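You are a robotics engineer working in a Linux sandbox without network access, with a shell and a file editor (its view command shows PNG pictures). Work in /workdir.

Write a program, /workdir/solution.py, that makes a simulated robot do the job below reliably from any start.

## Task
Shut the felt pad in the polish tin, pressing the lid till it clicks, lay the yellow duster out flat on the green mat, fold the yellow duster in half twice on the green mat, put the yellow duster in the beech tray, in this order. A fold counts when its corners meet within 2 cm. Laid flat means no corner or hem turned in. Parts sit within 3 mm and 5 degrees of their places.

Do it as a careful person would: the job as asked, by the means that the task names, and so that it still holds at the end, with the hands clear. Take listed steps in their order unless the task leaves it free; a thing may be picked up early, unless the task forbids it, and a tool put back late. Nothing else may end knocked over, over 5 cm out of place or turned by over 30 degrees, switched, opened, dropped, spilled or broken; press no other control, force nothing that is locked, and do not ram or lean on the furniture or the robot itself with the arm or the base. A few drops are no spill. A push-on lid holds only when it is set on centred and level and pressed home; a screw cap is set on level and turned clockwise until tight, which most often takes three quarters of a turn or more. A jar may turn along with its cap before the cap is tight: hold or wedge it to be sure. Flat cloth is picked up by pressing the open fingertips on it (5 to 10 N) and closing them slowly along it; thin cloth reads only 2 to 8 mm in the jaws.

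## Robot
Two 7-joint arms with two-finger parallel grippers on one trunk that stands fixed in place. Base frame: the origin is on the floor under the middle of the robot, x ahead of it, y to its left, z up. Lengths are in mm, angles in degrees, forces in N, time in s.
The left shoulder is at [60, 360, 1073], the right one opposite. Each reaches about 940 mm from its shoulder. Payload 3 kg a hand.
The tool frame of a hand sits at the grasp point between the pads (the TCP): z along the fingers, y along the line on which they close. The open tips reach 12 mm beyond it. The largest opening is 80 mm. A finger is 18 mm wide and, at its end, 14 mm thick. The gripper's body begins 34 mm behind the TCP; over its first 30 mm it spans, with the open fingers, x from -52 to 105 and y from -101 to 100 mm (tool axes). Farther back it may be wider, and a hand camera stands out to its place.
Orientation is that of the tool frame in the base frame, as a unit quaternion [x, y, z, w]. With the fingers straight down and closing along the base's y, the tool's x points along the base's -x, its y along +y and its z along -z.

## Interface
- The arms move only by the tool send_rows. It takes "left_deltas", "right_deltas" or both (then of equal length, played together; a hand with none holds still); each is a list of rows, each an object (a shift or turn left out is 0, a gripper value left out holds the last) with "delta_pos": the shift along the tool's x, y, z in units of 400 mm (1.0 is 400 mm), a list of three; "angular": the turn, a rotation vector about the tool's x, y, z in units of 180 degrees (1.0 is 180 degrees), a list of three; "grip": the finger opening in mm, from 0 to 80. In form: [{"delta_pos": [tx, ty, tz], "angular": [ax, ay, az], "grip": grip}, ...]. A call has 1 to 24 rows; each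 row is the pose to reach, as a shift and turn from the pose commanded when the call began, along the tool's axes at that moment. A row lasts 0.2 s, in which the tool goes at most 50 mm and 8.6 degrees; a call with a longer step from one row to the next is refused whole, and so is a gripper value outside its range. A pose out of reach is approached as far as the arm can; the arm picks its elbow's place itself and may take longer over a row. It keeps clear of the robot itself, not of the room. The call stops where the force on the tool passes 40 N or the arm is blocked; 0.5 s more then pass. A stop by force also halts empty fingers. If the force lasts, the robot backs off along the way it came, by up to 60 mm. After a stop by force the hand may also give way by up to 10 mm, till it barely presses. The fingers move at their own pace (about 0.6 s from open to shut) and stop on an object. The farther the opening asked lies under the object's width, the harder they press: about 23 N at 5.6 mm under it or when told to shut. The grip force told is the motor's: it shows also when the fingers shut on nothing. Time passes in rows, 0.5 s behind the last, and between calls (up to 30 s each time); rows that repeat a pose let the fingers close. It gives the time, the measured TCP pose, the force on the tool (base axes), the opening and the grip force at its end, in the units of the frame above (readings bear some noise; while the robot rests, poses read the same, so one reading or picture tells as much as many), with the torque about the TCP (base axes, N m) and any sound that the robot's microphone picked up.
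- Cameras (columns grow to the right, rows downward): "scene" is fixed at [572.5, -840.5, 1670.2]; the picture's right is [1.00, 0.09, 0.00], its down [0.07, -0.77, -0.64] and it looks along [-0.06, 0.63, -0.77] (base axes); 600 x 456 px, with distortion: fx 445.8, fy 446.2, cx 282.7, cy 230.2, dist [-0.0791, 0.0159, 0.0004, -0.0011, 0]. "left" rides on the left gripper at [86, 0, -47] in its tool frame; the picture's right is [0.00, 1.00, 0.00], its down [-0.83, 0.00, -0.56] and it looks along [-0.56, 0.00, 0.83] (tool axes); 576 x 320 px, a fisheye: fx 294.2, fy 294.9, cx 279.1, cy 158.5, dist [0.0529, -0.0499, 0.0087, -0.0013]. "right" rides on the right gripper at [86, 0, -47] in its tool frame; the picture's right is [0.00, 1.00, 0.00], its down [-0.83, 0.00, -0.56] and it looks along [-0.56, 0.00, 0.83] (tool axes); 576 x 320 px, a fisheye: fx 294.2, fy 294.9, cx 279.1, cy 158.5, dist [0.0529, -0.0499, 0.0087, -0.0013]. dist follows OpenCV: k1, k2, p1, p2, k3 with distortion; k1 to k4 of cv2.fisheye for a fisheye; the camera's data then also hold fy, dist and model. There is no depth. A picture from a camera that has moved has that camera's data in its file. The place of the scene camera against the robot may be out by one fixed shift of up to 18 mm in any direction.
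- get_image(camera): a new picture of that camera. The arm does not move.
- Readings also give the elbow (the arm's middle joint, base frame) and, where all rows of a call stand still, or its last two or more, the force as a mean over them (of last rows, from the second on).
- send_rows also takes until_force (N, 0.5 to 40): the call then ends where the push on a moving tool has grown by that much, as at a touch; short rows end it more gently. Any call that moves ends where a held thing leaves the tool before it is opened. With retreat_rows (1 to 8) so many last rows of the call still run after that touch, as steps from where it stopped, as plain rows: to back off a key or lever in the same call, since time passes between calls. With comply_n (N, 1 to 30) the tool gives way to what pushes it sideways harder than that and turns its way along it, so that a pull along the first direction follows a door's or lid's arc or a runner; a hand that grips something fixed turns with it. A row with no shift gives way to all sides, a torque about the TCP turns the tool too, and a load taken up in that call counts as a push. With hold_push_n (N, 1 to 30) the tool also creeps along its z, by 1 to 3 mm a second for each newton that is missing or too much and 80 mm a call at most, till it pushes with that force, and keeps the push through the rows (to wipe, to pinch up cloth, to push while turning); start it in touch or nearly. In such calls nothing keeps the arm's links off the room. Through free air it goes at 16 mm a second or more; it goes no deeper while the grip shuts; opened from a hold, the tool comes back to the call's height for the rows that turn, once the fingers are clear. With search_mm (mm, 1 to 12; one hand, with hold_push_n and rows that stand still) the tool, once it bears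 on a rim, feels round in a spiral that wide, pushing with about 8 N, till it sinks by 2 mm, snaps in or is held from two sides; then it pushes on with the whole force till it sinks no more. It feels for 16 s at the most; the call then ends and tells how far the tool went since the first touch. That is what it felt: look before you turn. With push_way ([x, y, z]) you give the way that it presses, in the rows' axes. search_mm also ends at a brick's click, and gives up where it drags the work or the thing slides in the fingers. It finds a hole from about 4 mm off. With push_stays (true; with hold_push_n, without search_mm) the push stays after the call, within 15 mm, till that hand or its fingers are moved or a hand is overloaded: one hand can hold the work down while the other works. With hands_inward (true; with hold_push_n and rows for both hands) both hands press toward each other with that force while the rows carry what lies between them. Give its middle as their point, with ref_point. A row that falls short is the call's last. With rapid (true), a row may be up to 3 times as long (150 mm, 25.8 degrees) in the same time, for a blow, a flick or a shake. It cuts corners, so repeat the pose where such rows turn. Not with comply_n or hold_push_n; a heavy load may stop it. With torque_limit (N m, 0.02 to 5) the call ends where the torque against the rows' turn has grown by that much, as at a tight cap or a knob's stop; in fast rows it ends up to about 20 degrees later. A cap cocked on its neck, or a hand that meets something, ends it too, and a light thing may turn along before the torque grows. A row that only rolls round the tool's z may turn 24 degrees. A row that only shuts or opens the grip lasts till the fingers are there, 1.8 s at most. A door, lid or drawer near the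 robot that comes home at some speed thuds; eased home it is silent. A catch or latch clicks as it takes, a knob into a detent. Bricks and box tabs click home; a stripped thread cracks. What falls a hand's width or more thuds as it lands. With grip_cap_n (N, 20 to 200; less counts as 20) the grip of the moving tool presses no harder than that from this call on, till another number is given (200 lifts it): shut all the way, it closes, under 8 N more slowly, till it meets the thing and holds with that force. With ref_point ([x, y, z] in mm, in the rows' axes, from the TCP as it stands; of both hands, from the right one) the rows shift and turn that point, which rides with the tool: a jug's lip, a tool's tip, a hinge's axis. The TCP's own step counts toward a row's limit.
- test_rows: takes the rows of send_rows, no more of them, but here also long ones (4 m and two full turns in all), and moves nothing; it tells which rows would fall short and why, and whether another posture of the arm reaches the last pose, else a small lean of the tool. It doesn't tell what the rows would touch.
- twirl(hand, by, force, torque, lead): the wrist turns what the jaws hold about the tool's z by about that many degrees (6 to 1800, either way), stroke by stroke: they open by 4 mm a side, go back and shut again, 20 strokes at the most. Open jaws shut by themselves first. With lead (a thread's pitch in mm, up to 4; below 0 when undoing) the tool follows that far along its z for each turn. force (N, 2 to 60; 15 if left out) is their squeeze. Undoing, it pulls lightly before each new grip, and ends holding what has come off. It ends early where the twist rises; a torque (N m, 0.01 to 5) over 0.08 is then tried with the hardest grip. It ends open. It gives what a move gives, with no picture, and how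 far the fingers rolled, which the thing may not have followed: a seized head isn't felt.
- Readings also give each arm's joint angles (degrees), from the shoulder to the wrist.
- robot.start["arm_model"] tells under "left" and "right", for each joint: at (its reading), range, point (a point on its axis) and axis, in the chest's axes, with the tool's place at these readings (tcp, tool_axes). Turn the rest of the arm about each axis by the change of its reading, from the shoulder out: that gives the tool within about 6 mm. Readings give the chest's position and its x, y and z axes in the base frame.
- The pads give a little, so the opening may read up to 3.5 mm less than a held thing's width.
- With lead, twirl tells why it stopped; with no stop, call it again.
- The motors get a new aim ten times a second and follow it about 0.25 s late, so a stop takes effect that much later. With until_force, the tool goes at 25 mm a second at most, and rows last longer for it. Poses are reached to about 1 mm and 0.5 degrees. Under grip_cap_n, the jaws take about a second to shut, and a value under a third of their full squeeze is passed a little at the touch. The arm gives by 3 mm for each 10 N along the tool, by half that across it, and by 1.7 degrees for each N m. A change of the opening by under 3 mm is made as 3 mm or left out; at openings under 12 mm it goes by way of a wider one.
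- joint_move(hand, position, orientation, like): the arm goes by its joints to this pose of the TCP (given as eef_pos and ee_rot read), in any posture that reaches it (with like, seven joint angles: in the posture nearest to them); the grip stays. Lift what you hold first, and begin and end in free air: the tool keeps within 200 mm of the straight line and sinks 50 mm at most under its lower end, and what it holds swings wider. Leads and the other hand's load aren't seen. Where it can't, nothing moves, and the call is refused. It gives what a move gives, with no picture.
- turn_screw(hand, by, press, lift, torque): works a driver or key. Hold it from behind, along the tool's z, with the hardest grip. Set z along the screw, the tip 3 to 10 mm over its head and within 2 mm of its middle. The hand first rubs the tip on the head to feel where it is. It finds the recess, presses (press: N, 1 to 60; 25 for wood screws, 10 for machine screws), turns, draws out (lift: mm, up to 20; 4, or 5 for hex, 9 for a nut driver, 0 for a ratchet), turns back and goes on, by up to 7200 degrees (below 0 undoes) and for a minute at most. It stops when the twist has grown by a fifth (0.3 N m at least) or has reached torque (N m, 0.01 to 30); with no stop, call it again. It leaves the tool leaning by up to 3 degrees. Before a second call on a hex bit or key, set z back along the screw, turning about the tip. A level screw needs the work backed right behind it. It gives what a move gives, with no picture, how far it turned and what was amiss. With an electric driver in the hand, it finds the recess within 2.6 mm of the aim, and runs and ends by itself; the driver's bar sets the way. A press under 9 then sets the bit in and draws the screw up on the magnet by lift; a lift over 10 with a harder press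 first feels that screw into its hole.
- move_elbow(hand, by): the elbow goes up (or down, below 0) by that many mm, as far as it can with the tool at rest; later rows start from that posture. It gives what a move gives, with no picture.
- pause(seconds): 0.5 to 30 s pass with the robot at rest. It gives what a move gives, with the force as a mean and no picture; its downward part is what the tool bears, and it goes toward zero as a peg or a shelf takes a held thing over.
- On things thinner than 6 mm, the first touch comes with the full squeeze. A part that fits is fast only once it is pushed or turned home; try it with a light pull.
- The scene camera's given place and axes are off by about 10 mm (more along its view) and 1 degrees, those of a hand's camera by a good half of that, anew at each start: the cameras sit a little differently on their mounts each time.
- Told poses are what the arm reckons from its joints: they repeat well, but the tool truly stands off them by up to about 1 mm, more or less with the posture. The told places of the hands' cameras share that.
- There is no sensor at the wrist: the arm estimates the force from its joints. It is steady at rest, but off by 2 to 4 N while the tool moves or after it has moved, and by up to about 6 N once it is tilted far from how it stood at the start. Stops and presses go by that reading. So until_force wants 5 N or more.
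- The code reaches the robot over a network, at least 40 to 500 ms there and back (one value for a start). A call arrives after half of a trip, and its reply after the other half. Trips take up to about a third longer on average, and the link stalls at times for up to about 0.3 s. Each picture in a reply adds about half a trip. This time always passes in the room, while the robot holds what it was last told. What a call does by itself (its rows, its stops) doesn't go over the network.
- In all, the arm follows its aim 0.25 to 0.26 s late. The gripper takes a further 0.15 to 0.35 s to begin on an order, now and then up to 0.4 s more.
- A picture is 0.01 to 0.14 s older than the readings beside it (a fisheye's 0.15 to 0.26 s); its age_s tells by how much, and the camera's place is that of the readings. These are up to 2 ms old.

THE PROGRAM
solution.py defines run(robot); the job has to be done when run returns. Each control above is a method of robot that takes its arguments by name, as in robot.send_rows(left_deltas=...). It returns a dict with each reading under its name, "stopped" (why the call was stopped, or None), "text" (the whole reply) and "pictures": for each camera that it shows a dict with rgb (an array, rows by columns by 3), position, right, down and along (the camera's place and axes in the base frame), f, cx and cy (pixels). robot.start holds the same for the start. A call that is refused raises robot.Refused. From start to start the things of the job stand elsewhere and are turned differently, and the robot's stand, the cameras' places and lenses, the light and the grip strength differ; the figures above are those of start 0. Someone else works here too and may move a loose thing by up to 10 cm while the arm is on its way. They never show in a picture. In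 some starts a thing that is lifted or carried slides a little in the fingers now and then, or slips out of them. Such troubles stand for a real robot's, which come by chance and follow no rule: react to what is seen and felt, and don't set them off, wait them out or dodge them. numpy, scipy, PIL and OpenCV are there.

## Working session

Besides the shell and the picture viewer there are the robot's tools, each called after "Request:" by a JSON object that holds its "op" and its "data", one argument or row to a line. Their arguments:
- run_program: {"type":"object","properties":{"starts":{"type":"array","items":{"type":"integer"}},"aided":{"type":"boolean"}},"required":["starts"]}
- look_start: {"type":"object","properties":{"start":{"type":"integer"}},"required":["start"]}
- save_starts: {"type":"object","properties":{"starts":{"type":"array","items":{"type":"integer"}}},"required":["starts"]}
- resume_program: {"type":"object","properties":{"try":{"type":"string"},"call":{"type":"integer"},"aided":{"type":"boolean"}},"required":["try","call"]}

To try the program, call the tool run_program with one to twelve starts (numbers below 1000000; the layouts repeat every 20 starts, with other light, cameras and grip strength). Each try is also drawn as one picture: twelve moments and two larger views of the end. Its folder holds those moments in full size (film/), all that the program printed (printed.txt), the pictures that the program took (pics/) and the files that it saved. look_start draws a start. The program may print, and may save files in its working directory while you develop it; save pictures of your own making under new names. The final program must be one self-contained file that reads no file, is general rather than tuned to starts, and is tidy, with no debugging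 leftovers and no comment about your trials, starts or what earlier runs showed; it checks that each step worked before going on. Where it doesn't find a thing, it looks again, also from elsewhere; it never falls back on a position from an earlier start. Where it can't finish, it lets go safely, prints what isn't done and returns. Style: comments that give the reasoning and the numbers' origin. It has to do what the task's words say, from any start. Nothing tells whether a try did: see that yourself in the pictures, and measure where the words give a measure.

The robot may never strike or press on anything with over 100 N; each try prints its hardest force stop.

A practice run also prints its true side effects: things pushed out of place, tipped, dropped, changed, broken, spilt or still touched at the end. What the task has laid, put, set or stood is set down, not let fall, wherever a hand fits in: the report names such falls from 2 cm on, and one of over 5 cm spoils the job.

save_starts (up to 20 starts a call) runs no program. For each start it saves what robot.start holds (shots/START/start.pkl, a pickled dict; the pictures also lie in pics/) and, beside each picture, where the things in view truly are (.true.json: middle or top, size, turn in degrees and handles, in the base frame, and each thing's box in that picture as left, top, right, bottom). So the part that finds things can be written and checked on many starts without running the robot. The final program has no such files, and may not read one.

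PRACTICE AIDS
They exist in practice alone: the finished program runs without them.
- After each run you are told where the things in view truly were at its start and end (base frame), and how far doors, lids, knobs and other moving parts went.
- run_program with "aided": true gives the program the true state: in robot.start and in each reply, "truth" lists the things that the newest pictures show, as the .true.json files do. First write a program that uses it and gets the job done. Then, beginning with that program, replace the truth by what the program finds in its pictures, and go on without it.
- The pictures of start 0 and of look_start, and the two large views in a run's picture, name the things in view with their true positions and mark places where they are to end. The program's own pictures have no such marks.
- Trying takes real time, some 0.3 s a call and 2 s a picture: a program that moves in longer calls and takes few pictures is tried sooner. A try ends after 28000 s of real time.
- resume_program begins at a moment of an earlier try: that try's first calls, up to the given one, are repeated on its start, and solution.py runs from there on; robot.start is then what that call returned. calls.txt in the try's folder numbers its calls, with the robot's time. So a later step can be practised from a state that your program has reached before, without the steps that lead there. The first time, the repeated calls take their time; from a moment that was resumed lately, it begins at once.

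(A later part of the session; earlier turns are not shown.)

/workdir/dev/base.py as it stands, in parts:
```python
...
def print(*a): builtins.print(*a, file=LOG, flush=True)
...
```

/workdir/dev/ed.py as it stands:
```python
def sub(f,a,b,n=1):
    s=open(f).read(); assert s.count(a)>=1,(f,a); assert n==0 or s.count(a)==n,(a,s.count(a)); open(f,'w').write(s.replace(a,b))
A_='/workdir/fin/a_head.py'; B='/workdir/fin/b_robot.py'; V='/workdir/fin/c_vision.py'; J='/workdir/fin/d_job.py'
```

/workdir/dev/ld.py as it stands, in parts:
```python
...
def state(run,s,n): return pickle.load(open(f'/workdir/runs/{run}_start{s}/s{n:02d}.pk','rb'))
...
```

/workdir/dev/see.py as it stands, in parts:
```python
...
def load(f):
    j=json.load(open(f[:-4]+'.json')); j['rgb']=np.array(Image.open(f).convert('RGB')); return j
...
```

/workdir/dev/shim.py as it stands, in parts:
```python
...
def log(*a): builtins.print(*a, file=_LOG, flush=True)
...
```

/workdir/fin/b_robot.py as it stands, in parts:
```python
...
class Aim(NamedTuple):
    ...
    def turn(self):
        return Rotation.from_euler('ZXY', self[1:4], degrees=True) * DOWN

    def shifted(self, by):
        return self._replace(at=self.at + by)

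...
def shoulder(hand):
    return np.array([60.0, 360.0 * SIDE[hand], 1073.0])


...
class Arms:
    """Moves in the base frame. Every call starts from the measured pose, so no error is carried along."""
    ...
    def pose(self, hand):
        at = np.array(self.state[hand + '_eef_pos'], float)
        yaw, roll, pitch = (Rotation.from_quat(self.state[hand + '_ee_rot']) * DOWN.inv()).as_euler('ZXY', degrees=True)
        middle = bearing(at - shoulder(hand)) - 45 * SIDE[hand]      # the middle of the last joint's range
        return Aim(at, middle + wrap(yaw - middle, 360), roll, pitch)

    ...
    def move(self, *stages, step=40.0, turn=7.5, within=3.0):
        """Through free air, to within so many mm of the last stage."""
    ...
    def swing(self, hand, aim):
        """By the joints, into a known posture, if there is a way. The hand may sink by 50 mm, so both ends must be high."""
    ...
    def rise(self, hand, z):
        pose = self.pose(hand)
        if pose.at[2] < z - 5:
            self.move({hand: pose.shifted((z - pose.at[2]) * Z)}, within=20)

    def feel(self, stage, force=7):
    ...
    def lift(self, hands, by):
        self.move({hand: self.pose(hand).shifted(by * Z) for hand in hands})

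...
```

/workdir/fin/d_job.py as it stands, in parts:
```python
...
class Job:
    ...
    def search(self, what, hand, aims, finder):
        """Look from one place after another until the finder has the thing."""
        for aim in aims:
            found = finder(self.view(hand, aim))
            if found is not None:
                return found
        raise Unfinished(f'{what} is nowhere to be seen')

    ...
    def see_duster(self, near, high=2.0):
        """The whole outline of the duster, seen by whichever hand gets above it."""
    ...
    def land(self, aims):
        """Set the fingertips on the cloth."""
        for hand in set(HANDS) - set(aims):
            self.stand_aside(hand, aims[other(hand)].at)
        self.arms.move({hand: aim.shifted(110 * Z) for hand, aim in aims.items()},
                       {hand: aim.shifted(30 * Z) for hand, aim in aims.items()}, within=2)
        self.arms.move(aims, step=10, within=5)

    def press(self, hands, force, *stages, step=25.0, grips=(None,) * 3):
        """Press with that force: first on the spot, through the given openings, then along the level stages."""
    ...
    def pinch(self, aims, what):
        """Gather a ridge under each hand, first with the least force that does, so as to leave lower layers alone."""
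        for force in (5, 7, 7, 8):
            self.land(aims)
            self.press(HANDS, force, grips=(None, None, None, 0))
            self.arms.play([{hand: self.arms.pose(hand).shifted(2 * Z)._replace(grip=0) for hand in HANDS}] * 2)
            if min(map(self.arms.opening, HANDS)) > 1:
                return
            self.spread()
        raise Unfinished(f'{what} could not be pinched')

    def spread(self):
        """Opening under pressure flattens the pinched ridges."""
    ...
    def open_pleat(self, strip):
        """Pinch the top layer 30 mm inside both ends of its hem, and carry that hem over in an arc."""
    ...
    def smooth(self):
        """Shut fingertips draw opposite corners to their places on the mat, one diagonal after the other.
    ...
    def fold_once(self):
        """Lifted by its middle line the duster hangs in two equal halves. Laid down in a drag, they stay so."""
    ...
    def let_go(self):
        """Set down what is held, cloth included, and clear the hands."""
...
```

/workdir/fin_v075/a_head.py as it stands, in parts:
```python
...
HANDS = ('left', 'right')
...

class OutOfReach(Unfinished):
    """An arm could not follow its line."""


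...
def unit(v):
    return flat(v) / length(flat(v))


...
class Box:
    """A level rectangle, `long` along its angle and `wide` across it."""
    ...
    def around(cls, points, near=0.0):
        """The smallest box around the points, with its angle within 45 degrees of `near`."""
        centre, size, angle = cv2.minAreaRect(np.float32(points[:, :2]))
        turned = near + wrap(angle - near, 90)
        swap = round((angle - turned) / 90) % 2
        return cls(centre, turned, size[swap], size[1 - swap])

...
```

Request:
{"op": "run_program", "data": {
  "starts": [355],
  "aided": true
}}

```text
start 355: the program ran to its end; ended at 557 s after 332 calls; force stops 0; side effects: none; picture: runs/095_start355/film.png
truly, at the start (base frame, mm): polish tin middle [742.0, -420.0, 760.0], turned 54.0 degrees; felt pad middle [679.0, -532.0, 749.0], turned -67.0 degrees; red tin lid middle [745.0, -298.0, 748.0], turned -9.0 degrees; yellow duster middle [474.0, 195.0, 761.0], its own corners [[357.0, 127.0, 761.0], [303.0, 185.0, 761.0], [592.0, 265.0, 748.0], [645.0, 203.0, 760.0]], 37% lying open; green mat top [488.0, -100.0, 740.0], turned -90.0 degrees; beech tray top [456.0, -313.0, 746.0], turned -101.0 degrees; polished walnut board middle [459.0, 125.0, 750.0], turned -84.0 degrees; raised ash panel middle [513.0, 385.0, 808.0], turned -90.0 degrees; raised ash panel middle [583.0, 385.0, 808.0], turned -90.0 degrees; oak end rail middle [368.0, 360.0, 750.0], turned -91.0 degrees
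truly, at the end (base frame, mm): polish tin middle [745.0, -420.0, 760.0], turned 54.0 degrees; red tin lid middle [745.0, -420.0, 778.0], turned -9.0 degrees; yellow duster middle [456.0, -316.0, 751.0], its own corners [[371.0, -372.0, 752.0], [367.0, -369.0, 750.0], [367.0, -372.0, 749.0], [369.0, -369.0, 747.0]], 27% lying open; green mat top [488.0, -100.0, 740.0], turned -90.0 degrees; beech tray top [455.0, -314.0, 746.0], turned -101.0 degrees; polished walnut board middle [462.0, 143.0, 750.0], turned -86.0 degrees; raised ash panel middle [513.0, 385.0, 808.0], turned -90.0 degrees; raised ash panel middle [583.0, 385.0, 808.0], turned -90.0 degrees; oak end rail middle [368.0, 360.0, 750.0], turned -91.0 degrees; beech tray middle [455.0, -314.0, 753.0], turned -101.0 degrees; oak double grooved rail middle [368.0, 430.0, 750.0], turned -88.0 degrees; oak end rail middle [368.0, 500.0, 750.0], turned -85.0 degrees
Done.
```

```bash
cd /workdir && python - <<'E'
import re
for l in open('runs/095_start355/log.txt'):
    m=re.match(r'#(\d+) t=(\S+) (\S*) ',l)
    q=re.findall(r'([lr]) (\[[^\]]*\]) F\S+ \S+ \S+ o\S+ q(\[[^\]]*\])',l)
    if 'joint_move' in l: print(l.strip())
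    if m and q and int(m[1])<185:
        for h,p,j in q:
            if h=='r': print(m[1],m[3],[int(x) for x in eval(p)],j)
E
```

```text
1 survey [559, -280, 1129] [-34, 14, 47, 93, -3, 105, 14]
6 stand_aside/fly [481, -503, 1010] [-41, -14, 22, 142, 6, 50, -84]
23 survey/fly [484, -104, 1039] [-43, -21, 65, 133, 46, 61, 75]
26 survey/fly [656, -104, 900] [-15, 52, 50, 82, -28, 80, 38]
29 survey/fly [355, -103, 898] [-56, 23, 90, 146, -14, 51, 48]
32 survey/fly [336, -103, 890] [-56, 32, 97, 151, -50, 54, -7]
35 survey/fly [487, -104, 1109] [-52, 27, 101, 112, -38, 92, -31]
38 see_tray/fly [438, -380, 1109] [-108, 43, 120, 128, -27, 97, 27]
41 seek/fly [598, -419, 1080] [-81, 34, 89, 107, -33, 85, 18]
44 seek/fly [597, -420, 1079] [-81, 35, 90, 108, -33, 84, 18]
47 seek/fly [598, -420, 1080] [-81, 35, 89, 107, -33, 84, 18]
50 try_pad/take [598, -420, 1080] [-81, 34, 89, 107, -33, 84, 18]
51 close_look/travel [717, -529, 816] [-58, 61, 56, 91, -57, 60, 10]
54 take/travel [678, -532, 818] [-65, 58, 57, 101, -59, 56, 13]
55 try_pad/take [678, -532, 794] [-63, 60, 55, 101, -61, 54, 13]
56 try_pad/take [677, -532, 762] [-62, 63, 53, 99, -63, 53, 14]
57 try_pad/take [677, -532, 762] [-62, 63, 53, 99, -63, 53, 14]
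58 travel/rise [677, -533, 818] [-65, 58, 57, 101, -59, 57, 13]
59 close_look/travel [782, -411, 817] [-42, 67, 56, 78, -58, 64, 7]
62 bring/travel [742, -420, 817] [-49, 63, 57, 90, -60, 61, 10]
63 put_pad_in_tin/try_pad [741, -421, 810] [-49, 64, 57, 90, -60, 60, 10]
64 put_pad_in_tin/try_pad [741, -420, 809] [-49, 64, 57, 90, -60, 60, 10]
65 put_pad_in_tin/try_pad [741, -421, 810] [-49, 64, 57, 90, -60, 60, 10]
66 put_pad_in_tin/try_pad [742, -419, 794] [-48, 65, 55, 89, -60, 59, 10]
69 try_pad/release [742, -420, 794] [-48, 65, 55, 89, -60, 59, 10]
70 release/rise [742, -421, 818] [-49, 63, 57, 90, -58, 60, 10]
71 close_look/travel [780, -409, 817] [-42, 67, 56, 78, -58, 64, 7]
74 try_lid/take [780, -409, 817] [-42, 67, 56, 78, -58, 64, 7]
75 close_look/travel [780, -281, 817] [-32, 69, 58, 78, -61, 65, 8]
78 take/travel [744, -298, 819] [-39, 64, 58, 89, -60, 62, 10]
79 try_lid/take [745, -298, 787] [-38, 67, 57, 88, -63, 60, 10]
80 try_lid/take [744, -298, 754] [-37, 70, 54, 87, -64, 57, 11]
81 try_lid/take [744, -298, 755] [-37, 70, 54, 87, -64, 57, 11]
82 travel/rise [744, -298, 817] [-40, 65, 59, 90, -61, 62, 10]
83 close_look/travel [779, -402, 818] [-42, 67, 57, 80, -59, 64, -1]
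86 bring/travel [741, -419, 818] [-50, 64, 58, 90, -61, 61, 1]
87 shut_tin/try_lid [741, -419, 803] [-49, 65, 57, 90, -61, 60, 1]
88 shut_tin/try_lid [741, -421, 802] [-49, 65, 57, 90, -61, 60, 0]
89 shut_tin/try_lid [742, -420, 803] [-49, 65, 57, 89, -61, 61, 0]
90 shut_tin/try_lid [742, -420, 786] [-48, 66, 56, 89, -61, 59, 0]
91 shut_tin/try_lid [743, -420, 785] [-48, 66, 55, 89, -62, 58, 0]
92 try_lid/release [744, -420, 784] [-48, 66, 55, 89, -61, 58, 0]
93 release/rise [742, -421, 807] [-49, 64, 56, 90, -59, 60, 0]
94 travel/rise [742, -421, 818] [-49, 63, 57, 90, -59, 60, 0]
95 close_look/travel [777, -403, 817] [-42, 67, 57, 79, -58, 64, -1]
101 fly/rise [777, -403, 879] [-44, 62, 59, 81, -54, 68, -2]
102 see_tray/fly [454, -312, 1108] [-99, 38, 118, 126, -23, 94, 33]
105 see_tray/fly [456, -313, 1109] [-99, 38, 117, 125, -23, 94, 32]
108 make_room/slide_tray [476, -200, 785] [-33, 30, 45, 141, -54, 26, 70]
109 make_room/slide_tray [478, -201, 762] [-29, 33, 40, 139, -59, 24, 74]
110 make_room/slide_tray [478, -201, 762] [-29, 33, 40, 140, -59, 24, 74]
111 make_room/slide_tray [456, -323, 763] [-45, 28, 37, 148, -63, 18, 51]
112 slide_tray/release [456, -323, 763] [-45, 28, 38, 148, -63, 18, 51]
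113 release/rise [456, -323, 818] [-60, 18, 56, 153, -44, 22, 36]
114 fly/rise [456, -323, 880] [-99, 14, 99, 155, -29, 30, 26]
115 see_tray/fly [455, -439, 1110] [-118, 32, 120, 124, -24, 94, 13]
132 stand_aside/fly [479, -531, 1009] [-118, 54, 105, 136, -54, 74, -42]
153 pinch/land [345, -227, 786] [-26, 13, 35, 164, -58, 9, -22]
154 pinch/land [345, -227, 756] [-16, 21, 23, 158, -78, 8, -6]
155 pinch/press [345, -227, 755] [-16, 21, 23, 158, -78, 8, -6]
156 open_pleat/pinch [345, -227, 755] [-16, 21, 23, 158, -77, 8, -6]
157 open_pleat/lay_hem [601, -250, 789] [-25, 35, 31, 125, -122, 18, 24]
158 open_pleat/lay_hem [597, -250, 763] [-31, 42, 39, 121, -51, 33, -44]
159 spread/press [597, -250, 754] [-30, 43, 38, 121, -52, 32, -43]
160 lay_hem/spread [598, -250, 803] [-34, 38, 44, 123, -46, 36, -47]
161 fly/rise [598, -250, 879] [-43, 29, 55, 125, -37, 42, -53]
162 stand_aside/fly [479, -530, 1009] [-77, -19, 54, 140, 20, 52, -97]
167 smooth/land [411, -283, 785] [-113, -19, 138, 156, 56, 15, -117]
168 smooth/land [409, -283, 754] [-118, -26, 145, 152, 71, 15, -130]
169 smooth/press [353, -260, 754] [-113, -23, 150, 158, 82, 11, -133]
170 lay_flat/smooth [352, -259, 811] [-76, -7, 107, 168, 40, 11, -98]
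171 fly/rise [352, -260, 881] [-29, -29, 61, 169, 47, 35, -103]
172 stand_aside/fly [481, -529, 1008] [-72, -17, 49, 140, 16, 52, -94]
177 smooth/land [615, -264, 785] [-32, 40, 40, 119, -46, 35, -49]
178 smooth/land [614, -263, 754] [-29, 44, 36, 118, -49, 33, -47]
179 smooth/press [621, -261, 753] [-29, 45, 36, 117, -49, 33, -47]
180 lay_flat/smooth [621, -261, 810] [-33, 38, 42, 119, -43, 37, -51]
181 fly/rise [621, -262, 880] [-39, 30, 50, 121, -34, 43, -57]
182 stand_aside/fly [480, -530, 1010] [-75, -18, 52, 140, 18, 52, -96]
#232 joint_move left [-72, 63, 109, 144, -59, 79, -16]
#234 joint_move right [-90, 61, 113, 150, -56, 76, -28]
#236 joint_move left [-55, 43, 101, 142, -50, 59, -9]
#238 joint_move right [-73, 52, 107, 151, -56, 65, -13]
#296 joint_move left [-69, 64, 108, 143, -60, 80, -14]
#298 joint_move right [-94, 60, 114, 151, -54, 74, -31]
#300 joint_move left [-52, 42, 99, 141, -50, 59, -8]
#302 joint_move right [-77, 50, 109, 152, -54, 63, -15]
```

```bash
cd /workdir && cat > /tmp/t.py <<'E'
def run(robot):
    a = Arms(robot)
    def show(tag):
        print(tag, np.int_(a.pose('right').at), np.round(a.pose('right')[1:4]), np.int_(a.state['right_joint angles']), [l[:400] for l in a.state['text'].split('\n') if 'reach' in l or 'short' in l])
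    p = a.pose('right'); show('start')
    for name, aim in (('up', p.shifted(100*Z)), ('up level', p.shifted(100*Z)._replace(roll=0)), ('back', p.shifted(100*Z + 100*unit(shoulder('right')-p.at))), ('back level', p.shifted(100*Z + 100*unit(shoulder('right')-p.at))._replace(roll=0))):
        rows = a.rows([{'right': aim}], 40, 7.5); back = p.turn().inv()
        r = robot.test_rows(right_deltas=[{'delta_pos': list(back.apply(x['right'].at - p.at)/400), 'angular': list((back*x['right'].turn()).as_rotvec()/np.pi)} for x in rows])
        print(name, r['text'][:700])
    aim = p.shifted(100*Z + 100*unit(shoulder('right')-p.at))._replace(roll=0)
    try: a.move({'right': aim}, within=20)
    except Unfinished as e: print(e)
    show('after')
E
sh dev/mk.sh fin/a_head.py fin/b_robot.py /tmp/t.py
```

```text
(no output)
```

Request:
{"op": "resume_program", "data": {
  "try": "093_start355",
  "call": 164
}}

```text
start 355: the program ran to its end; ended at 240 s after 7 calls; force stops 0; side effects: none; picture: runs/096_start355/film.png
truly, at the start (base frame, mm): polish tin middle [742.0, -420.0, 760.0], turned 54.0 degrees; felt pad middle [679.0, -532.0, 749.0], turned -67.0 degrees; red tin lid middle [745.0, -298.0, 748.0], turned -9.0 degrees; yellow duster middle [474.0, 195.0, 761.0], its own corners [[357.0, 127.0, 761.0], [303.0, 185.0, 761.0], [592.0, 265.0, 748.0], [645.0, 203.0, 760.0]], 37% lying open; green mat top [488.0, -100.0, 740.0], turned -90.0 degrees; beech tray top [456.0, -313.0, 746.0], turned -101.0 degrees; polished walnut board middle [459.0, 125.0, 750.0], turned -84.0 degrees; raised ash panel middle [513.0, 385.0, 808.0], turned -90.0 degrees; raised ash panel middle [583.0, 385.0, 808.0], turned -90.0 degrees; oak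 end rail middle [368.0, 360.0, 750.0], turned -91.0 degrees
truly, at the end (base frame, mm): polish tin middle [743.0, -420.0, 760.0], turned 55.0 degrees; red tin lid middle [743.0, -420.0, 778.0], turned -9.0 degrees; yellow duster middle [502.0, -134.0, 743.0], its own corners [[358.0, 13.0, 741.0], [632.0, 23.0, 743.0], [634.0, -284.0, 742.0], [356.0, -286.0, 741.0]], 91% lying open; green mat top [488.0, -100.0, 740.0], turned -90.0 degrees; beech tray top [456.0, -439.0, 746.0], turned -90.0 degrees; polished walnut board middle [461.0, 142.0, 750.0], turned -87.0 degrees; beech tray middle [456.0, -439.0, 753.0], turned -90.0 degrees; raised ash panel middle [583.0, 385.0, 808.0], turned -90.0 degrees; raised ash panel middle [513.0, 385.0, 808.0], turned -90.0 degrees
start [ 598 -254  780] [ 90. -21.   0.] [-158  -32  163  133  -46   -7  -33] []
up right hand would fall short: row 1, 2, 3 (row 1: joint 3 at its end (1 is at the shoulder); short by 25.0 mm and 0.0 degrees; another posture of the arm reaches the last pose)
up level right hand would fall short: row 1, 2, 3 (row 1: joint 3 at its end (1 is at the shoulder); short by 33.0 mm and 7.0 degrees; another posture of the arm reaches the last pose)
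back every row is in reach
back level right hand would fall short: row 1, 2, 3, 4 (row 1: joint 3 at its end (1 is at the shoulder); short by 34.0 mm and 5.0 degrees; another posture of the arm reaches the last pose)
a place is out of reach
after [ 592 -256  784] [ 90. -21.   1.] [-156  -30  163  135  -35   -7  -43] ['right hand out of reach, approached as far as the arm can: row 1 (row 1: joint 3 at its end (1 is at the shoulder); short by 17.0 mm and 3.0 degrees)']
```

```bash
cd /workdir && cat > dev/q.py <<'E'
"""python dev/q.py RUN START [pattern] : joint angles per call"""
import re,sys
pat=sys.argv[3] if len(sys.argv)>3 else ''
for l in open(f'runs/{sys.argv[1]}_start{sys.argv[2]}/log.txt'):
    m=re.match(r'#(\d+) t=(\S+) (\S*) ',l)
    q=re.findall(r'([lr]) (\[[^\]]*\]) F\S+ \S+ \S+ o\S+ q(\[[^\]]*\])',l)
    if 'joint_move' in l: print(l.strip())
    if m and q and re.search(pat,m[3]):
        print(m[1],m[3],*[f'{h} {[int(x) for x in eval(p)]} {j}'.replace(', ',' ') for h,p,j in q], 'SHORT' if 'short' in l else '')
E
python dev/q.py 095 355 'land|fold_once|lay_hem|fold_twice|put_in_tray'
```

```text
124 fetch_duster/land l [473 196 806] [10 15 9 147 -7 17 -55] 
125 fetch_duster/land l [474 197 776] [12 21 6 145 -11 13 -52] 
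143 slide/land l [489 -135 786] [42 42 7 101 -8 37 -35] 
144 slide/land l [489 -134 756] [42 45 7 100 -9 34 -35] 
153 pinch/land l [357 11 785] [30 21 15 143 -19 16 -25] r [345 -227 786] [-26 13 35 164 -58 9 -22] 
154 pinch/land l [357 12 756] [33 26 12 141 -23 13 -23] r [345 -227 756] [-16 21 23 158 -78 8 -6] 
157 open_pleat/lay_hem l [602 -10 789] [47 40 -16 110 -65 9 9] r [601 -250 789] [-25 35 31 125 -122 18 24] 
158 open_pleat/lay_hem l [596 -10 763] [13 47 22 100 -27 37 -38] r [597 -250 763] [-31 42 39 121 -51 33 -44] 
160 lay_hem/spread l [597 -11 801] [12 43 24 101 -25 40 -39] r [598 -250 803] [-34 38 44 123 -46 36 -47] 
167 smooth/land l [613 -5 784] [12 46 22 98 -25 40 -41] r [411 -283 785] [-113 -19 138 156 56 15 -117] 
168 smooth/land l [613 -4 755] [13 49 21 97 -26 38 -40] r [409 -283 754] [-118 -26 145 152 71 15 -130] 
177 smooth/land l [371 -9 785] [24 25 21 138 -27 20 -20] r [615 -264 785] [-32 40 40 119 -46 35 -49] 
178 smooth/land l [372 -11 755] [26 30 18 136 -30 17 -18] r [614 -263 754] [-29 44 36 118 -49 33 -47] 
187 smooth/land l [612 4 785] [10 45 23 100 -26 40 -40] r [361 -257 784] [-111 -14 145 163 59 9 -114] 
188 smooth/land l [612 4 755] [11 49 22 98 -27 37 -40] r [361 -256 754] [-109 -24 147 157 80 13 -131] 
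198 pinch/land l [496 0 784] [15 34 22 121 -26 29 -32] r [494 -263 783] [-34 27 38 142 -49 22 -41] 
199 pinch/land l [496 -1 784] [15 34 22 121 -26 29 -33] r [492 -262 784] [-34 27 38 143 -49 22 -41] 
200 pinch/land l [495 0 754] [17 38 19 120 -28 26 -31] r [493 -261 753] [-29 31 33 140 -54 20 -37] 
202 fold_once/pinch l [495 0 754] [17 38 19 120 -28 26 -31] r [492 -261 754] [-29 32 33 140 -54 20 -37] 
203 fold_once l [663 -1 913] [11 39 25 88 -19 56 -48] r [662 -261 914] [-119 -36 124 111 38 52 -104] 
204 fold_once l [412 0 761] [21 31 19 132 -29 20 -23] r [412 -261 761] [-113 -26 143 152 67 16 -123] 
205 fold_once l [398 0 809] [17 22 25 136 -24 24 -26] r [397 -260 809] [-94 -14 122 160 46 16 -106] 
212 slide/land l [474 -135 786] [14 50 38 101 -42 44 -104] 
213 slide/land l [475 -134 756] [16 53 36 99 -45 42 -103] 
223 slide/land l [410 -44 786] [24 30 22 127 -26 26 -22] 
224 slide/land l [412 -45 756] [26 35 19 125 -29 23 -20] 
#232 joint_move left [-72, 63, 109, 144, -59, 79, -16]
#234 joint_move right [-90, 61, 113, 150, -56, 76, -28]
#236 joint_move left [-55, 43, 101, 142, -50, 59, -9]
#238 joint_move right [-73, 52, 107, 151, -56, 65, -13]
251 fold_twice l [515 21 770] [-28 68 61 112 -47 49 -31] r [516 -89 770] [-33 65 62 113 -52 61 -31] 
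252 fold_twice l [550 21 829] [-30 63 65 110 -45 52 -32] r [549 -89 829] [-35 60 67 112 -50 63 -31] 
260 slide/land r [473 -42 788] [-12 38 45 128 -51 34 72] 
261 slide/land r [474 -44 758] [-8 41 40 126 -55 31 75] 
276 put_in_tray/slide_tray r [456 -323 784] [-130 -20 145 151 44 16 -27] 
277 put_in_tray/slide_tray r [457 -323 763] [-125 -27 143 148 62 18 -40] 
278 put_in_tray/slide_tray r [457 -323 763] [-125 -27 143 148 62 18 -40] 
279 put_in_tray/slide_tray r [498 -161 763] [-110 -35 141 134 53 26 -13] 
287 slide/land l [382 -48 788] [-7 46 55 126 -63 42 2] 
288 slide/land l [380 -46 758] [-4 49 50 125 -67 39 5] 
#296 joint_move left [-69, 64, 108, 143, -60, 80, -14]
#298 joint_move right [-94, 60, 114, 151, -54, 74, -31]
#300 joint_move left [-52, 42, 99, 141, -50, 59, -8]
#302 joint_move right [-77, 50, 109, 152, -54, 63, -15]
311 put_in_tray l [593 -226 949] [10 64 61 67 -47 61 -25] r [592 -336 950] [-77 53 87 125 -56 65 -50] 
312 put_in_tray l [450 -227 770] [18 59 41 96 -88 31 21] r [450 -336 770] [-85 55 62 151 -121 35 -11] 
313 put_in_tray l [443 -227 819] [11 57 50 99 -70 35 6] r [443 -335 819] [-90 46 73 154 -90 35 -29] 
314 put_in_tray l [537 -187 900] [0 60 61 90 -52 50 -17] r [537 -294 900] [-78 49 83 136 -59 54 -43] 
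```

```bash
cd /workdir && python - <<'E'
exec(open('/workdir/dev/ed.py').read())
sub(A_, '''class OutOfReach(Unfinished):''', '''class OutOfReach(Stopped):''')
sub(B, '''        pose = self.pose(hand)
        if pose.at[2] < z - 5:
            self.move({hand: pose.shifted((z - pose.at[2]) * Z)}, within=20)
''', '''        """Straight up or, if the arm is at a limit, on a slant toward its shoulder."""
        pose = self.pose(hand)
        if pose.at[2] < z - 5:
            above = pose.shifted((z - pose.at[2]) * Z)
            try:
                self.move({hand: above}, within=20)
            except OutOfReach:
                self.move({hand: above.shifted((z - pose.at[2]) * unit(shoulder(hand) - pose.at))}, within=20)

    def is_wound(self, hand):
        """Near the trunk a shoulder may wind half round, so that its second joint reads negative with the hand down.

        Reaching far out from there takes its third joint to the limit."""
        return self.state[hand + '_joint angles'][1] < 0
''')
sub(J, '''            self.land(aims)
            self.press(HANDS, force, grips=(None, None, None, 0))
''', '''            self.land(aims)
            wound = list(filter(self.arms.is_wound, HANDS))
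            if wound:
                self.arms.lift(HANDS, 205)
                for hand in wound:
                    self.arms.swing(hand, self.arms.pose(hand))
                self.land(aims)
            self.press(HANDS, force, grips=(None, None, None, 0))
''')
E
cat dev/var.py; grep PIC runs/095_start355/log.txt | sed -n 28,36p | cut -c1-100
```

```text
def _boxed(v): return Box(v[1]['centre'], v[1]['angle'], v[1]['long'], v[1]['wide']) if isinstance(v, tuple) else [_boxed(x) for x in v] if isinstance(v, list) else v
def _resumed(robot):
    global SPY
    SPY = Spy(robot); job = Job(SPY)
    state = STATES[min(STATES, key=lambda t: abs(t - robot.start['time']))]
    for k, v in state.items(): setattr(job, k, _boxed(v))
    if job.hem_line is None and job.lane is not None: job.hem_line = np.clip(20, job.lane[1] - 25, min(job.lane[1] + 85, job.mat.centre[1] + 115))
    try: TASK(job)
    except Unfinished as trouble: print('Unfinished:', trouble)
run = _resumed
#120 PIC p28_fetch_duster-see_board left ([[357, 127, 761], [303, 185, 761], [592, 265, 748], [645, 
#123 PIC p29_fetch_duster-see_duster left ([[357, 127, 761], [303, 185, 761], [592, 265, 748], [645,
#136 PIC p30_fetch_duster-see_duster left ([[363, -198, 741], [318, -139, 741], [615, -94, 751], [66
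#139 PIC p31_push_board-see_board left ([[363, -198, 741], [318, -139, 741], [615, -94, 751], [660, 
#152 PIC p32_fetch_duster-see_duster left ([[318, 5, 741], [383, 41, 741], [380, -260, 751], [320, -
#166 PIC p33_smooth-see_duster left ([[357, -13, 741], [634, 23, 741], [657, -280, 744], [390, -311,
#176 PIC p34_smooth-see_duster left ([[348, 15, 741], [647, 24, 741], [638, -287, 741], [334, -281, 
#186 PIC p35_smooth-see_duster left ([[332, 26, 741], [636, 28, 741], [645, -283, 741], [336, -281, 
#197 PIC p36_smooth-see_duster left ([[340, 24, 741], [645, 24, 741], [642, -288, 741], [334, -281, 
```

```bash
cd /workdir && grep -n "except" fin/*.py; sh dev/mk.sh fin/a_head.py fin/b_robot.py fin/c_vision.py fin/d_job.py dev/shim.py dev/var.py && python - <<'E'
import pickle
S={0:pickle.load(open('runs/095_start355/s32.pk','rb'))}
open('solution.py','a').write(f'''
STATES = pickle.loads({pickle.dumps(S)!r})
def TASK(job):
    if job.arms.state['time'] < 220:
        job.open_pleat(Box.around(job.see_duster(job.lane - 140 * X, 6), -100))
    else:
        job.let_go()
    print('flat', job.smooth())
    job.fold_once()
    print('folded')
''')
E
```

```text
fin/b_robot.py:115:        except self.robot.Refused:
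fin/b_robot.py:125:        except OutOfReach:
fin/b_robot.py:137:            except OutOfReach:
fin/d_job.py:287:            except Unfinished as trouble:
fin/d_job.py:621:            except Stopped as trouble:
fin/d_job.py:790:        except (Unfinished, robot.Refused) as trouble:
fin/d_job.py:795:            except (Unfinished, robot.Refused) as trouble:
```

Request:
{"op": "resume_program", "data": {
  "try": "093_start355",
  "call": 164,
  "aided": true
}}

```text
start 355: the program ran to its end; ended at 322 s after 49 calls; force stops 0; side effects: none; picture: runs/097_start355/film.png
truly, at the start (base frame, mm): polish tin middle [742.0, -420.0, 760.0], turned 54.0 degrees; felt pad middle [679.0, -532.0, 749.0], turned -67.0 degrees; red tin lid middle [745.0, -298.0, 748.0], turned -9.0 degrees; yellow duster middle [474.0, 195.0, 761.0], its own corners [[357.0, 127.0, 761.0], [303.0, 185.0, 761.0], [592.0, 265.0, 748.0], [645.0, 203.0, 760.0]], 37% lying open; green mat top [488.0, -100.0, 740.0], turned -90.0 degrees; beech tray top [456.0, -313.0, 746.0], turned -101.0 degrees; polished walnut board middle [459.0, 125.0, 750.0], turned -84.0 degrees; raised ash panel middle [513.0, 385.0, 808.0], turned -90.0 degrees; raised ash panel middle [583.0, 385.0, 808.0], turned -90.0 degrees; oak end rail middle [368.0, 360.0, 750.0], turned -91.0 degrees
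truly, at the end (base frame, mm): polish tin middle [743.0, -420.0, 760.0], turned 55.0 degrees; red tin lid middle [743.0, -420.0, 778.0], turned -9.0 degrees; yellow duster middle [475.0, -132.0, 743.0], its own corners [[541.0, 26.0, 741.0], [545.0, 27.0, 743.0], [550.0, -286.0, 743.0], [548.0, -281.0, 741.0]], 51% lying open; green mat top [488.0, -100.0, 740.0], turned -90.0 degrees; beech tray top [456.0, -439.0, 746.0], turned -90.0 degrees; beech tray middle [456.0, -439.0, 753.0], turned -90.0 degrees
flat True
folded
```

Request:
{"op": "resume_program", "data": {
  "try": "093_start355",
  "call": 153,
  "aided": true
}}

```text
start 355: the program ran to its end; ended at 237 s after 13 calls; force stops 0; side effects: none; picture: runs/098_start355/film.png
truly, at the start (base frame, mm): polish tin middle [742.0, -420.0, 760.0], turned 54.0 degrees; felt pad middle [679.0, -532.0, 749.0], turned -67.0 degrees; red tin lid middle [745.0, -298.0, 748.0], turned -9.0 degrees; yellow duster middle [474.0, 195.0, 761.0], its own corners [[357.0, 127.0, 761.0], [303.0, 185.0, 761.0], [592.0, 265.0, 748.0], [645.0, 203.0, 760.0]], 37% lying open; green mat top [488.0, -100.0, 740.0], turned -90.0 degrees; beech tray top [456.0, -313.0, 746.0], turned -101.0 degrees; polished walnut board middle [459.0, 125.0, 750.0], turned -84.0 degrees; raised ash panel middle [513.0, 385.0, 808.0], turned -90.0 degrees; raised ash panel middle [583.0, 385.0, 808.0], turned -90.0 degrees; oak end rail middle [368.0, 360.0, 750.0], turned -91.0 degrees
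truly, at the end (base frame, mm): polish tin middle [743.0, -420.0, 760.0], turned 55.0 degrees; red tin lid middle [743.0, -420.0, 778.0], turned -9.0 degrees; yellow duster middle [505.0, -135.0, 743.0], its own corners [[358.0, 10.0, 741.0], [638.0, 23.0, 741.0], [637.0, -277.0, 742.0], [357.0, -288.0, 741.0]], 91% lying open; green mat top [488.0, -100.0, 740.0], turned -90.0 degrees; beech tray top [456.0, -439.0, 746.0], turned -90.0 degrees; polished walnut board middle [461.0, 142.0, 750.0], turned -87.0 degrees; beech tray middle [456.0, -439.0, 753.0], turned -90.0 degrees; raised ash panel middle [583.0, 385.0, 808.0], turned -90.0 degrees; raised ash panel middle [513.0, 385.0, 808.0], turned -90.0 degrees; oak end rail middle [368.0, 360.0, 750.0], turned -91.0 degrees
Unfinished: a place is out of reach
```

```bash
cd /workdir && python dev/q.py 098 355; echo; python dev/q.py 097 355 | head -30; grep -o "short[^]]*" runs/098_start355/log.txt | head
```

```text
1 see_duster/fly l [428 -130 1109] [36 24 25 80 -19 96 -27] 
4 pinch/land l [353 11 785] [30 21 16 143 -19 16 -24] r [345 -227 785] [-28 13 38 163 -58 10 -23] 
5 pinch/land l [354 13 756] [34 26 11 142 -24 12 -21] r [344 -227 756] [-18 21 25 158 -79 9 -5] 
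6 pinch/press l [353 12 755] [34 26 10 142 -24 12 -21] r [344 -227 755] [-17 21 25 158 -79 9 -5] 
7 open_pleat/pinch l [353 12 756] [34 26 10 142 -24 12 -21] r [344 -227 755] [-18 21 25 158 -79 9 -6] 
8 open_pleat/lay_hem l [602 -11 788] [46 41 -15 110 -64 9 9] r [602 -251 790] [-146 -35 160 139 0 -23 -69] 
9 open_pleat/lay_hem l [598 -9 763] [23 43 9 107 -41 21 -22] r [599 -250 765] [-158 -34 163 131 -46 -8 -32] SHORT
10 spread/press l [601 -10 762] [23 44 10 106 -40 22 -23] r [600 -250 765] [-160 -34 165 131 -47 -7 -33] 
11 lay_hem/spread l [599 -9 782] [22 41 11 108 -39 23 -24] r [598 -251 768] [-159 -34 163 131 -47 -8 -33] SHORT
12 lay_hem/spread l [600 -10 792] [21 40 12 108 -38 24 -24] r [598 -252 772] [-159 -33 164 132 -47 -8 -33] SHORT
13 lay_hem/spread l [601 -10 799] [21 39 12 108 -38 24 -25] r [598 -252 778] [-159 -32 164 132 -47 -7 -33] SHORT

1 TASK/let_go l [600 -11 800] [21 39 12 108 -38 24 -25] r [598 -254 780] [-158 -32 163 133 -46 -7 -33] 
2 let_go/rise l [600 -11 879] [17 29 17 111 -33 31 -30] 
3 let_go/rise r [598 -255 788] [-158 -30 163 133 -46 -6 -34] SHORT
4 let_go/rise r [596 -256 797] [-158 -28 164 135 -38 -5 -42] SHORT
5 let_go/rise r [596 -257 807] [-157 -26 164 137 -27 -4 -51] SHORT
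6 let_go/rise r [499 -273 879] [-128 -5 133 156 -41 -1 -43] 
7 stand_aside/fly r [479 -530 1010] [-143 21 123 140 -22 53 -65] 
8 see_duster/fly l [489 -131 1110] [36 32 25 67 -23 100 -30] 
11 smooth/land l [609 -3 785] [15 44 19 99 -21 39 -43] r [376 -260 786] [-121 -12 150 162 47 8 -107] 
12 smooth/land l [610 -2 784] [15 44 19 99 -21 39 -43] r [378 -260 784] [-118 -14 148 162 49 9 -108] 
13 smooth/land l [609 -2 754] [16 48 17 98 -22 36 -42] r [378 -260 755] [-124 -22 158 156 71 8 -126] 
14 smooth/press l [622 0 754] [16 49 17 95 -22 38 -44] r [355 -261 753] [-125 -21 161 158 80 6 -132] 
15 TASK/smooth l [622 1 810] [14 43 19 98 -20 42 -45] r [354 -261 811] [-83 -4 110 170 28 9 -91] 
16 TASK/smooth l [622 -1 814] [14 42 20 98 -20 42 -45] r [355 -261 813] [-78 -4 104 170 26 9 -89] 
17 fly/rise r [356 -261 881] [-38 -38 72 167 59 43 -111] 
18 stand_aside/fly r [479 -529 1010] [-87 -26 63 140 28 55 -103] 
19 fly/rise l [622 0 879] [13 36 22 99 -17 48 -46] 
20 see_duster/fly l [487 -130 1110] [36 31 24 68 -23 99 -30] 
23 smooth/land l [371 -9 785] [27 24 18 138 -23 20 -23] r [615 -260 785] [-124 -42 136 119 49 37 -112] 
24 smooth/land l [370 -8 755] [30 29 15 136 -26 16 -20] r [616 -260 755] [-127 -46 139 117 53 35 -114] 
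25 smooth/press l [356 0 754] [31 28 14 139 -27 14 -19] r [619 -261 753] [-127 -47 139 116 53 36 -114] 
26 TASK/smooth l [357 0 812] [23 18 23 142 -19 21 -25] r [620 -262 812] [-122 -40 132 119 47 40 -110] 
27 fly/rise r [620 -262 880] [-115 -34 124 120 40 46 -106] 
28 stand_aside/fly r [479 -531 1009] [-87 -25 62 140 27 55 -102] 
29 fly/rise l [357 1 878] [18 7 30 144 -7 29 -34] 
30 see_duster/fly l [488 -131 1110] [34 32 27 67 -24 100 -30] 
33 pinch/land l [489 2 784] [17 33 20 123 -24 28 -33] r [492 -261 783] [-111 -31 133 141 56 27 -118] 
34 pinch/land l [489 1 754] [19 37 18 121 -26 25 -31] r [494 -260 754] [-116 -36 139 139 63 25 -123] 
35 fold_once/pinch l [489 2 958] [9 11 31 123 -8 46 -43] r [494 -260 959] [-58 -22 71 144 30 47 -100] 
#36 joint_move right [-81, 59, 99, 140, -63, 72, -33]
short by 1.0 mm and 6.0 degrees)'
short by 19.0 mm and 0.0 degrees)'
short by 11.0 mm and 0.0 degrees)'
short by 10.0 mm and 0.0 degrees)'
```

```bash
cd /workdir && python dev/q.py 097 355 | tail -n +30; python dev/q.py 095 355 'hook' | head -20
```

```text
#36 joint_move right [-81, 59, 99, 140, -63, 72, -33]
37 pinch/land l [490 1 784] [16 33 21 122 -24 28 -32] r [494 -259 784] [-67 63 70 138 -85 58 -25] 
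38 pinch/land l [492 1 754] [18 37 18 121 -26 25 -30] r [493 -261 754] [-65 65 65 137 -89 55 -24] 
39 pinch/press l [491 1 754] [18 37 18 121 -26 25 -30] r [493 -260 753] [-64 65 65 137 -89 56 -24] 
40 fold_once/pinch l [491 2 754] [18 37 18 121 -26 25 -31] r [493 -261 754] [-65 65 65 137 -88 56 -24] 
41 TASK/fold_once l [662 0 914] [11 38 23 89 -18 56 -48] r [664 -261 914] [-54 62 79 108 -65 72 -43] 
42 TASK/fold_once l [412 0 760] [22 30 18 133 -28 19 -23] r [412 -262 761] [-71 59 66 150 -92 52 -16] 
43 TASK/fold_once l [398 0 810] [18 22 25 137 -22 23 -27] r [397 -262 809] [-80 55 77 156 -85 53 -19] 
44 fly/rise r [398 -262 879] [-91 56 94 158 -72 60 -25] 
45 stand_aside/fly r [480 -530 1009] [-116 59 105 136 -57 78 -40] 
46 fly/rise l [397 0 879] [13 11 32 138 -11 32 -34] 
47 see_duster/fly l [489 -130 1111] [32 33 30 68 -25 100 -29] 
231 hook/fly l [418 162 1000] [11 -19 17 149 7 49 -66] 
#232 joint_move left [-72, 63, 109, 144, -59, 79, -16]
233 hook/fly r [418 -242 1000] [-36 -40 54 152 37 59 -101] 
#234 joint_move right [-90, 61, 113, 150, -56, 76, -28]
235 hook/fly l [373 52 959] [-52 55 100 141 -60 69 -2] 
#236 joint_move left [-55, 43, 101, 142, -50, 59, -9]
237 hook/fly r [373 -133 960] [-73 52 108 151 -56 65 -13] 
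#238 joint_move right [-73, 52, 107, 151, -56, 65, -13]
239 take_hems/hook l [325 15 833] [-28 32 68 149 -112 27 45] r [325 -94 834] [-48 34 81 158 -101 39 30] 
240 take_hems/hook l [250 16 749] [-13 47 57 151 -129 43 62] r [251 -93 748] [-24 45 61 159 -121 50 53] 
241 take_hems/hook l [251 15 748] [-13 47 57 150 -130 43 62] r [250 -93 749] [-24 45 61 159 -121 50 52] 
242 take_hems/hook l [270 16 749] [-14 47 56 149 -130 41 60] r [271 -93 749] [-26 45 61 157 -120 48 50] 
243 take_hems/hook l [289 15 775] [-17 42 59 149 -124 36 56] r [288 -94 774] [-31 40 65 158 -115 44 45] 
244 take_hems/hook l [256 15 763] [-15 44 59 151 -128 40 61] r [255 -93 763] [-27 42 64 160 -118 48 51] 
245 take_hems/hook l [256 15 763] [-15 44 59 151 -128 40 61] r [255 -93 763] [-27 42 64 160 -118 48 51] 
246 take_hems/hook l [340 15 851] [-32 31 67 148 -88 19 22] r [341 -92 852] [-53 36 84 156 -82 36 11] 
295 hook/fly l [418 149 1000] [-76 49 111 145 -50 67 -22] 
#296 joint_move left [-69, 64, 108, 143, -60, 80, -14]
297 hook/fly r [418 -255 999] [-24 -32 41 154 25 53 -94] 
#298 joint_move right [-94, 60, 114, 151, -54, 74, -31]
```

```bash
cd /workdir && python - <<'E'
exec(open('/workdir/dev/ed.py').read())
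sub(B, '''
    def is_wound(self, hand):
        """Near the trunk a shoulder may wind half round, so that its second joint reads negative with the hand down.

        Reaching far out from there takes its third joint to the limit."""
        return self.state[hand + '_joint angles'][1] < 0
''', '')
sub(J, '''        for force in (5, 7, 7, 8):
            self.land(aims)
            wound = list(filter(self.arms.is_wound, HANDS))
            if wound:
                self.arms.lift(HANDS, 205)
                for hand in wound:
                    self.arms.swing(hand, self.arms.pose(hand))
                self.land(aims)
''', '''        # With its elbow up, a shoulder winds round to its limit when the hand rises near the trunk and then reaches out.
        above = {hand: aim.shifted(205 * Z) for hand, aim in aims.items()}
        self.arms.move(above, within=20)
        for hand in HANDS:
            self.arms.swing(hand, above[hand])
        for force in (5, 7, 7, 8):
            self.land(aims)
''')
E
sh dev/mk.sh fin/a_head.py fin/b_robot.py fin/c_vision.py fin/d_job.py dev/shim.py dev/var.py && python - <<'E'
import pickle
S={0:pickle.load(open('runs/095_start355/s32.pk','rb'))}
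open('solution.py','a').write(f'''
STATES = pickle.loads({pickle.dumps(S)!r})
def TASK(job):
    job.open_pleat(Box.around(job.see_duster(job.lane - 140 * X, 6), -100))
    print('flat', job.smooth())
    job.fold_once()
    print('folded')
''')
E
```

```text
(no output)
```

Request:
{"op": "resume_program", "data": {
  "try": "093_start355",
  "call": 153,
  "aided": true
}}

```text
start 355: the program ran to its end; ended at 331 s after 59 calls; force stops 0; side effects: none; picture: runs/099_start355/film.png
truly, at the start (base frame, mm): polish tin middle [742.0, -420.0, 760.0], turned 54.0 degrees; felt pad middle [679.0, -532.0, 749.0], turned -67.0 degrees; red tin lid middle [745.0, -298.0, 748.0], turned -9.0 degrees; yellow duster middle [474.0, 195.0, 761.0], its own corners [[357.0, 127.0, 761.0], [303.0, 185.0, 761.0], [592.0, 265.0, 748.0], [645.0, 203.0, 760.0]], 37% lying open; green mat top [488.0, -100.0, 740.0], turned -90.0 degrees; beech tray top [456.0, -313.0, 746.0], turned -101.0 degrees; polished walnut board middle [459.0, 125.0, 750.0], turned -84.0 degrees; raised ash panel middle [513.0, 385.0, 808.0], turned -90.0 degrees; raised ash panel middle [583.0, 385.0, 808.0], turned -90.0 degrees; oak end rail middle [368.0, 360.0, 750.0], turned -91.0 degrees
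truly, at the end (base frame, mm): polish tin middle [743.0, -420.0, 760.0], turned 55.0 degrees; red tin lid middle [743.0, -420.0, 778.0], turned -9.0 degrees; yellow duster middle [471.0, -132.0, 743.0], its own corners [[542.0, 19.0, 741.0], [536.0, 33.0, 744.0], [571.0, -276.0, 741.0], [502.0, -289.0, 742.0]], 56% lying open; green mat top [488.0, -100.0, 740.0], turned -90.0 degrees; beech tray top [456.0, -439.0, 746.0], turned -90.0 degrees; beech tray middle [456.0, -439.0, 753.0], turned -90.0 degrees
flat False
Unfinished: the corners of the first fold do not meet
```

```bash
cd /workdir && python dev/q.py 099 355
```

```text
1 see_duster/fly l [428 -130 1109] [36 23 25 80 -19 96 -27] 
4 open_pleat/pinch l [353 11 960] [26 -6 23 143 3 42 -42] r [345 -227 961] [-101 55 121 164 -50 64 -28] 
#5 joint_move left [-47, 40, 98, 140, -48, 58, -4]
#6 joint_move right [-87, 82, 110, 161, -68, 89, -15]
7 pinch/land l [354 15 786] [-20 44 60 138 -71 40 7] r [344 -227 785] [-29 14 38 163 -59 10 -22] 
8 pinch/land l [353 13 785] [-19 45 60 138 -71 40 8] r [345 -226 785] [-29 14 38 163 -59 10 -22] 
9 pinch/land l [354 13 756] [-15 47 54 136 -76 38 11] r [345 -226 756] [-19 21 26 158 -80 9 -5] 
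10 pinch/press l [354 12 755] [-15 47 54 136 -75 38 11] r [345 -226 755] [-19 22 26 158 -79 9 -5] 
11 open_pleat/pinch l [354 13 756] [-15 47 54 136 -75 38 11] r [345 -226 756] [-19 21 26 158 -79 9 -6] 
12 open_pleat/lay_hem l [602 -11 788] [-5 51 44 108 -101 41 15] r [602 -251 791] [-26 35 31 125 -122 17 25] 
13 open_pleat/lay_hem l [596 -10 762] [-10 64 53 96 -62 54 -21] r [597 -250 762] [-31 43 39 121 -51 33 -44] 
14 spread/press l [596 -11 755] [-10 64 52 96 -63 53 -21] r [597 -250 755] [-30 43 38 121 -52 33 -43] 
15 lay_hem/spread l [596 -10 803] [-12 59 55 98 -59 55 -22] r [596 -251 803] [-34 37 43 123 -46 36 -47] 
16 fly/rise r [597 -250 879] [-43 29 54 125 -36 42 -53] 
17 stand_aside/fly r [480 -531 1010] [-79 -20 55 140 21 53 -98] 
18 fly/rise l [597 -9 879] [-16 54 62 100 -54 61 -24] 
19 see_duster/fly l [487 -131 1110] [16 45 62 65 -45 108 -20] 
22 smooth/land l [620 -8 784] [-10 63 53 93 -60 56 -24] r [408 -261 784] [-105 -21 134 155 59 17 -117] 
23 smooth/land l [619 -9 756] [-8 66 51 91 -61 54 -24] r [406 -260 755] [-112 -27 143 152 71 16 -127] 
24 smooth/press l [621 -2 756] [-10 65 51 92 -61 54 -25] r [355 -261 754] [-110 -24 147 157 85 12 -134] 
25 TASK/smooth l [622 0 812] [-12 60 55 95 -57 57 -27] r [354 -261 811] [-77 -8 108 168 41 11 -100] 
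26 TASK/smooth l [622 -2 816] [-12 60 55 94 -56 57 -27] r [355 -261 813] [-75 -7 104 168 38 11 -98] 
27 fly/rise r [355 -260 880] [-31 -29 63 168 49 35 -104] 
28 stand_aside/fly r [477 -531 1009] [-74 -18 51 141 18 52 -96] 
29 fly/rise l [622 -2 879] [-15 55 60 95 -53 62 -28] 
30 see_duster/fly l [488 -130 1110] [16 43 60 65 -44 107 -21] 
33 smooth/land l [419 6 784] [-17 46 56 129 -66 41 -1] r [581 -246 785] [-32 37 41 126 -47 33 -44] 
34 smooth/land l [420 8 755] [-14 49 52 127 -69 39 0] r [580 -247 755] [-29 41 37 124 -51 30 -43] 
35 smooth/press l [351 -2 754] [-10 46 51 134 -72 36 9] r [625 -257 755] [-28 45 36 116 -48 35 -48] 
36 TASK/smooth l [349 -2 811] [-17 39 61 138 -62 39 3] r [625 -259 812] [-33 38 42 118 -42 38 -51] 
37 TASK/smooth l [351 -2 814] [-18 38 62 138 -62 38 3] r [624 -255 815] [-33 38 42 119 -42 39 -51] 
38 fly/rise r [624 -256 880] [-38 30 49 120 -34 43 -56] 
39 stand_aside/fly r [479 -531 1008] [-74 -18 51 140 18 52 -96] 
40 fly/rise l [351 -3 880] [-30 34 78 140 -52 44 -3] 
41 see_duster/fly l [488 -131 1109] [17 43 60 65 -44 107 -21] 
44 fold_once/pinch l [495 -10 959] [-28 37 75 118 -43 59 -15] r [523 -262 960] [-63 -12 75 140 18 44 -96] 
#45 joint_move left [-27, 35, 73, 118, -41, 58, -17]
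#46 joint_move right [-78, 59, 96, 135, -63, 72, -40]
47 pinch/land l [497 -9 784] [-11 49 50 116 -58 43 -6] r [521 -262 783] [-65 64 70 134 -83 58 -33] 
48 pinch/land l [496 -10 754] [-8 52 47 115 -61 41 -5] r [521 -263 753] [-62 66 65 132 -87 56 -32] 
49 pinch/press l [496 -10 754] [-8 52 47 115 -61 41 -5] r [521 -263 753] [-62 65 65 132 -87 56 -31] 
50 fold_once/pinch l [495 -10 754] [-8 52 47 115 -61 41 -5] r [521 -264 753] [-62 65 65 132 -86 56 -32] 
51 TASK/fold_once l [663 -2 913] [-10 53 56 85 -47 66 -34] r [662 -258 914] [-54 61 78 108 -64 71 -43] 
52 TASK/fold_once l [413 -2 760] [-10 46 49 128 -65 37 -1] r [414 -259 759] [-71 59 66 150 -93 51 -16] 
53 TASK/fold_once l [398 -3 810] [-15 39 57 132 -58 39 -3] r [397 -257 809] [-79 55 77 155 -85 53 -19] 
54 fly/rise r [397 -257 880] [-90 55 94 158 -71 59 -25] 
55 stand_aside/fly r [480 -530 1011] [-116 59 105 136 -57 78 -39] 
56 fly/rise l [397 -3 880] [-26 33 71 134 -48 44 -9] 
57 see_duster/fly l [488 -131 1109] [17 42 58 66 -42 106 -22] 
```

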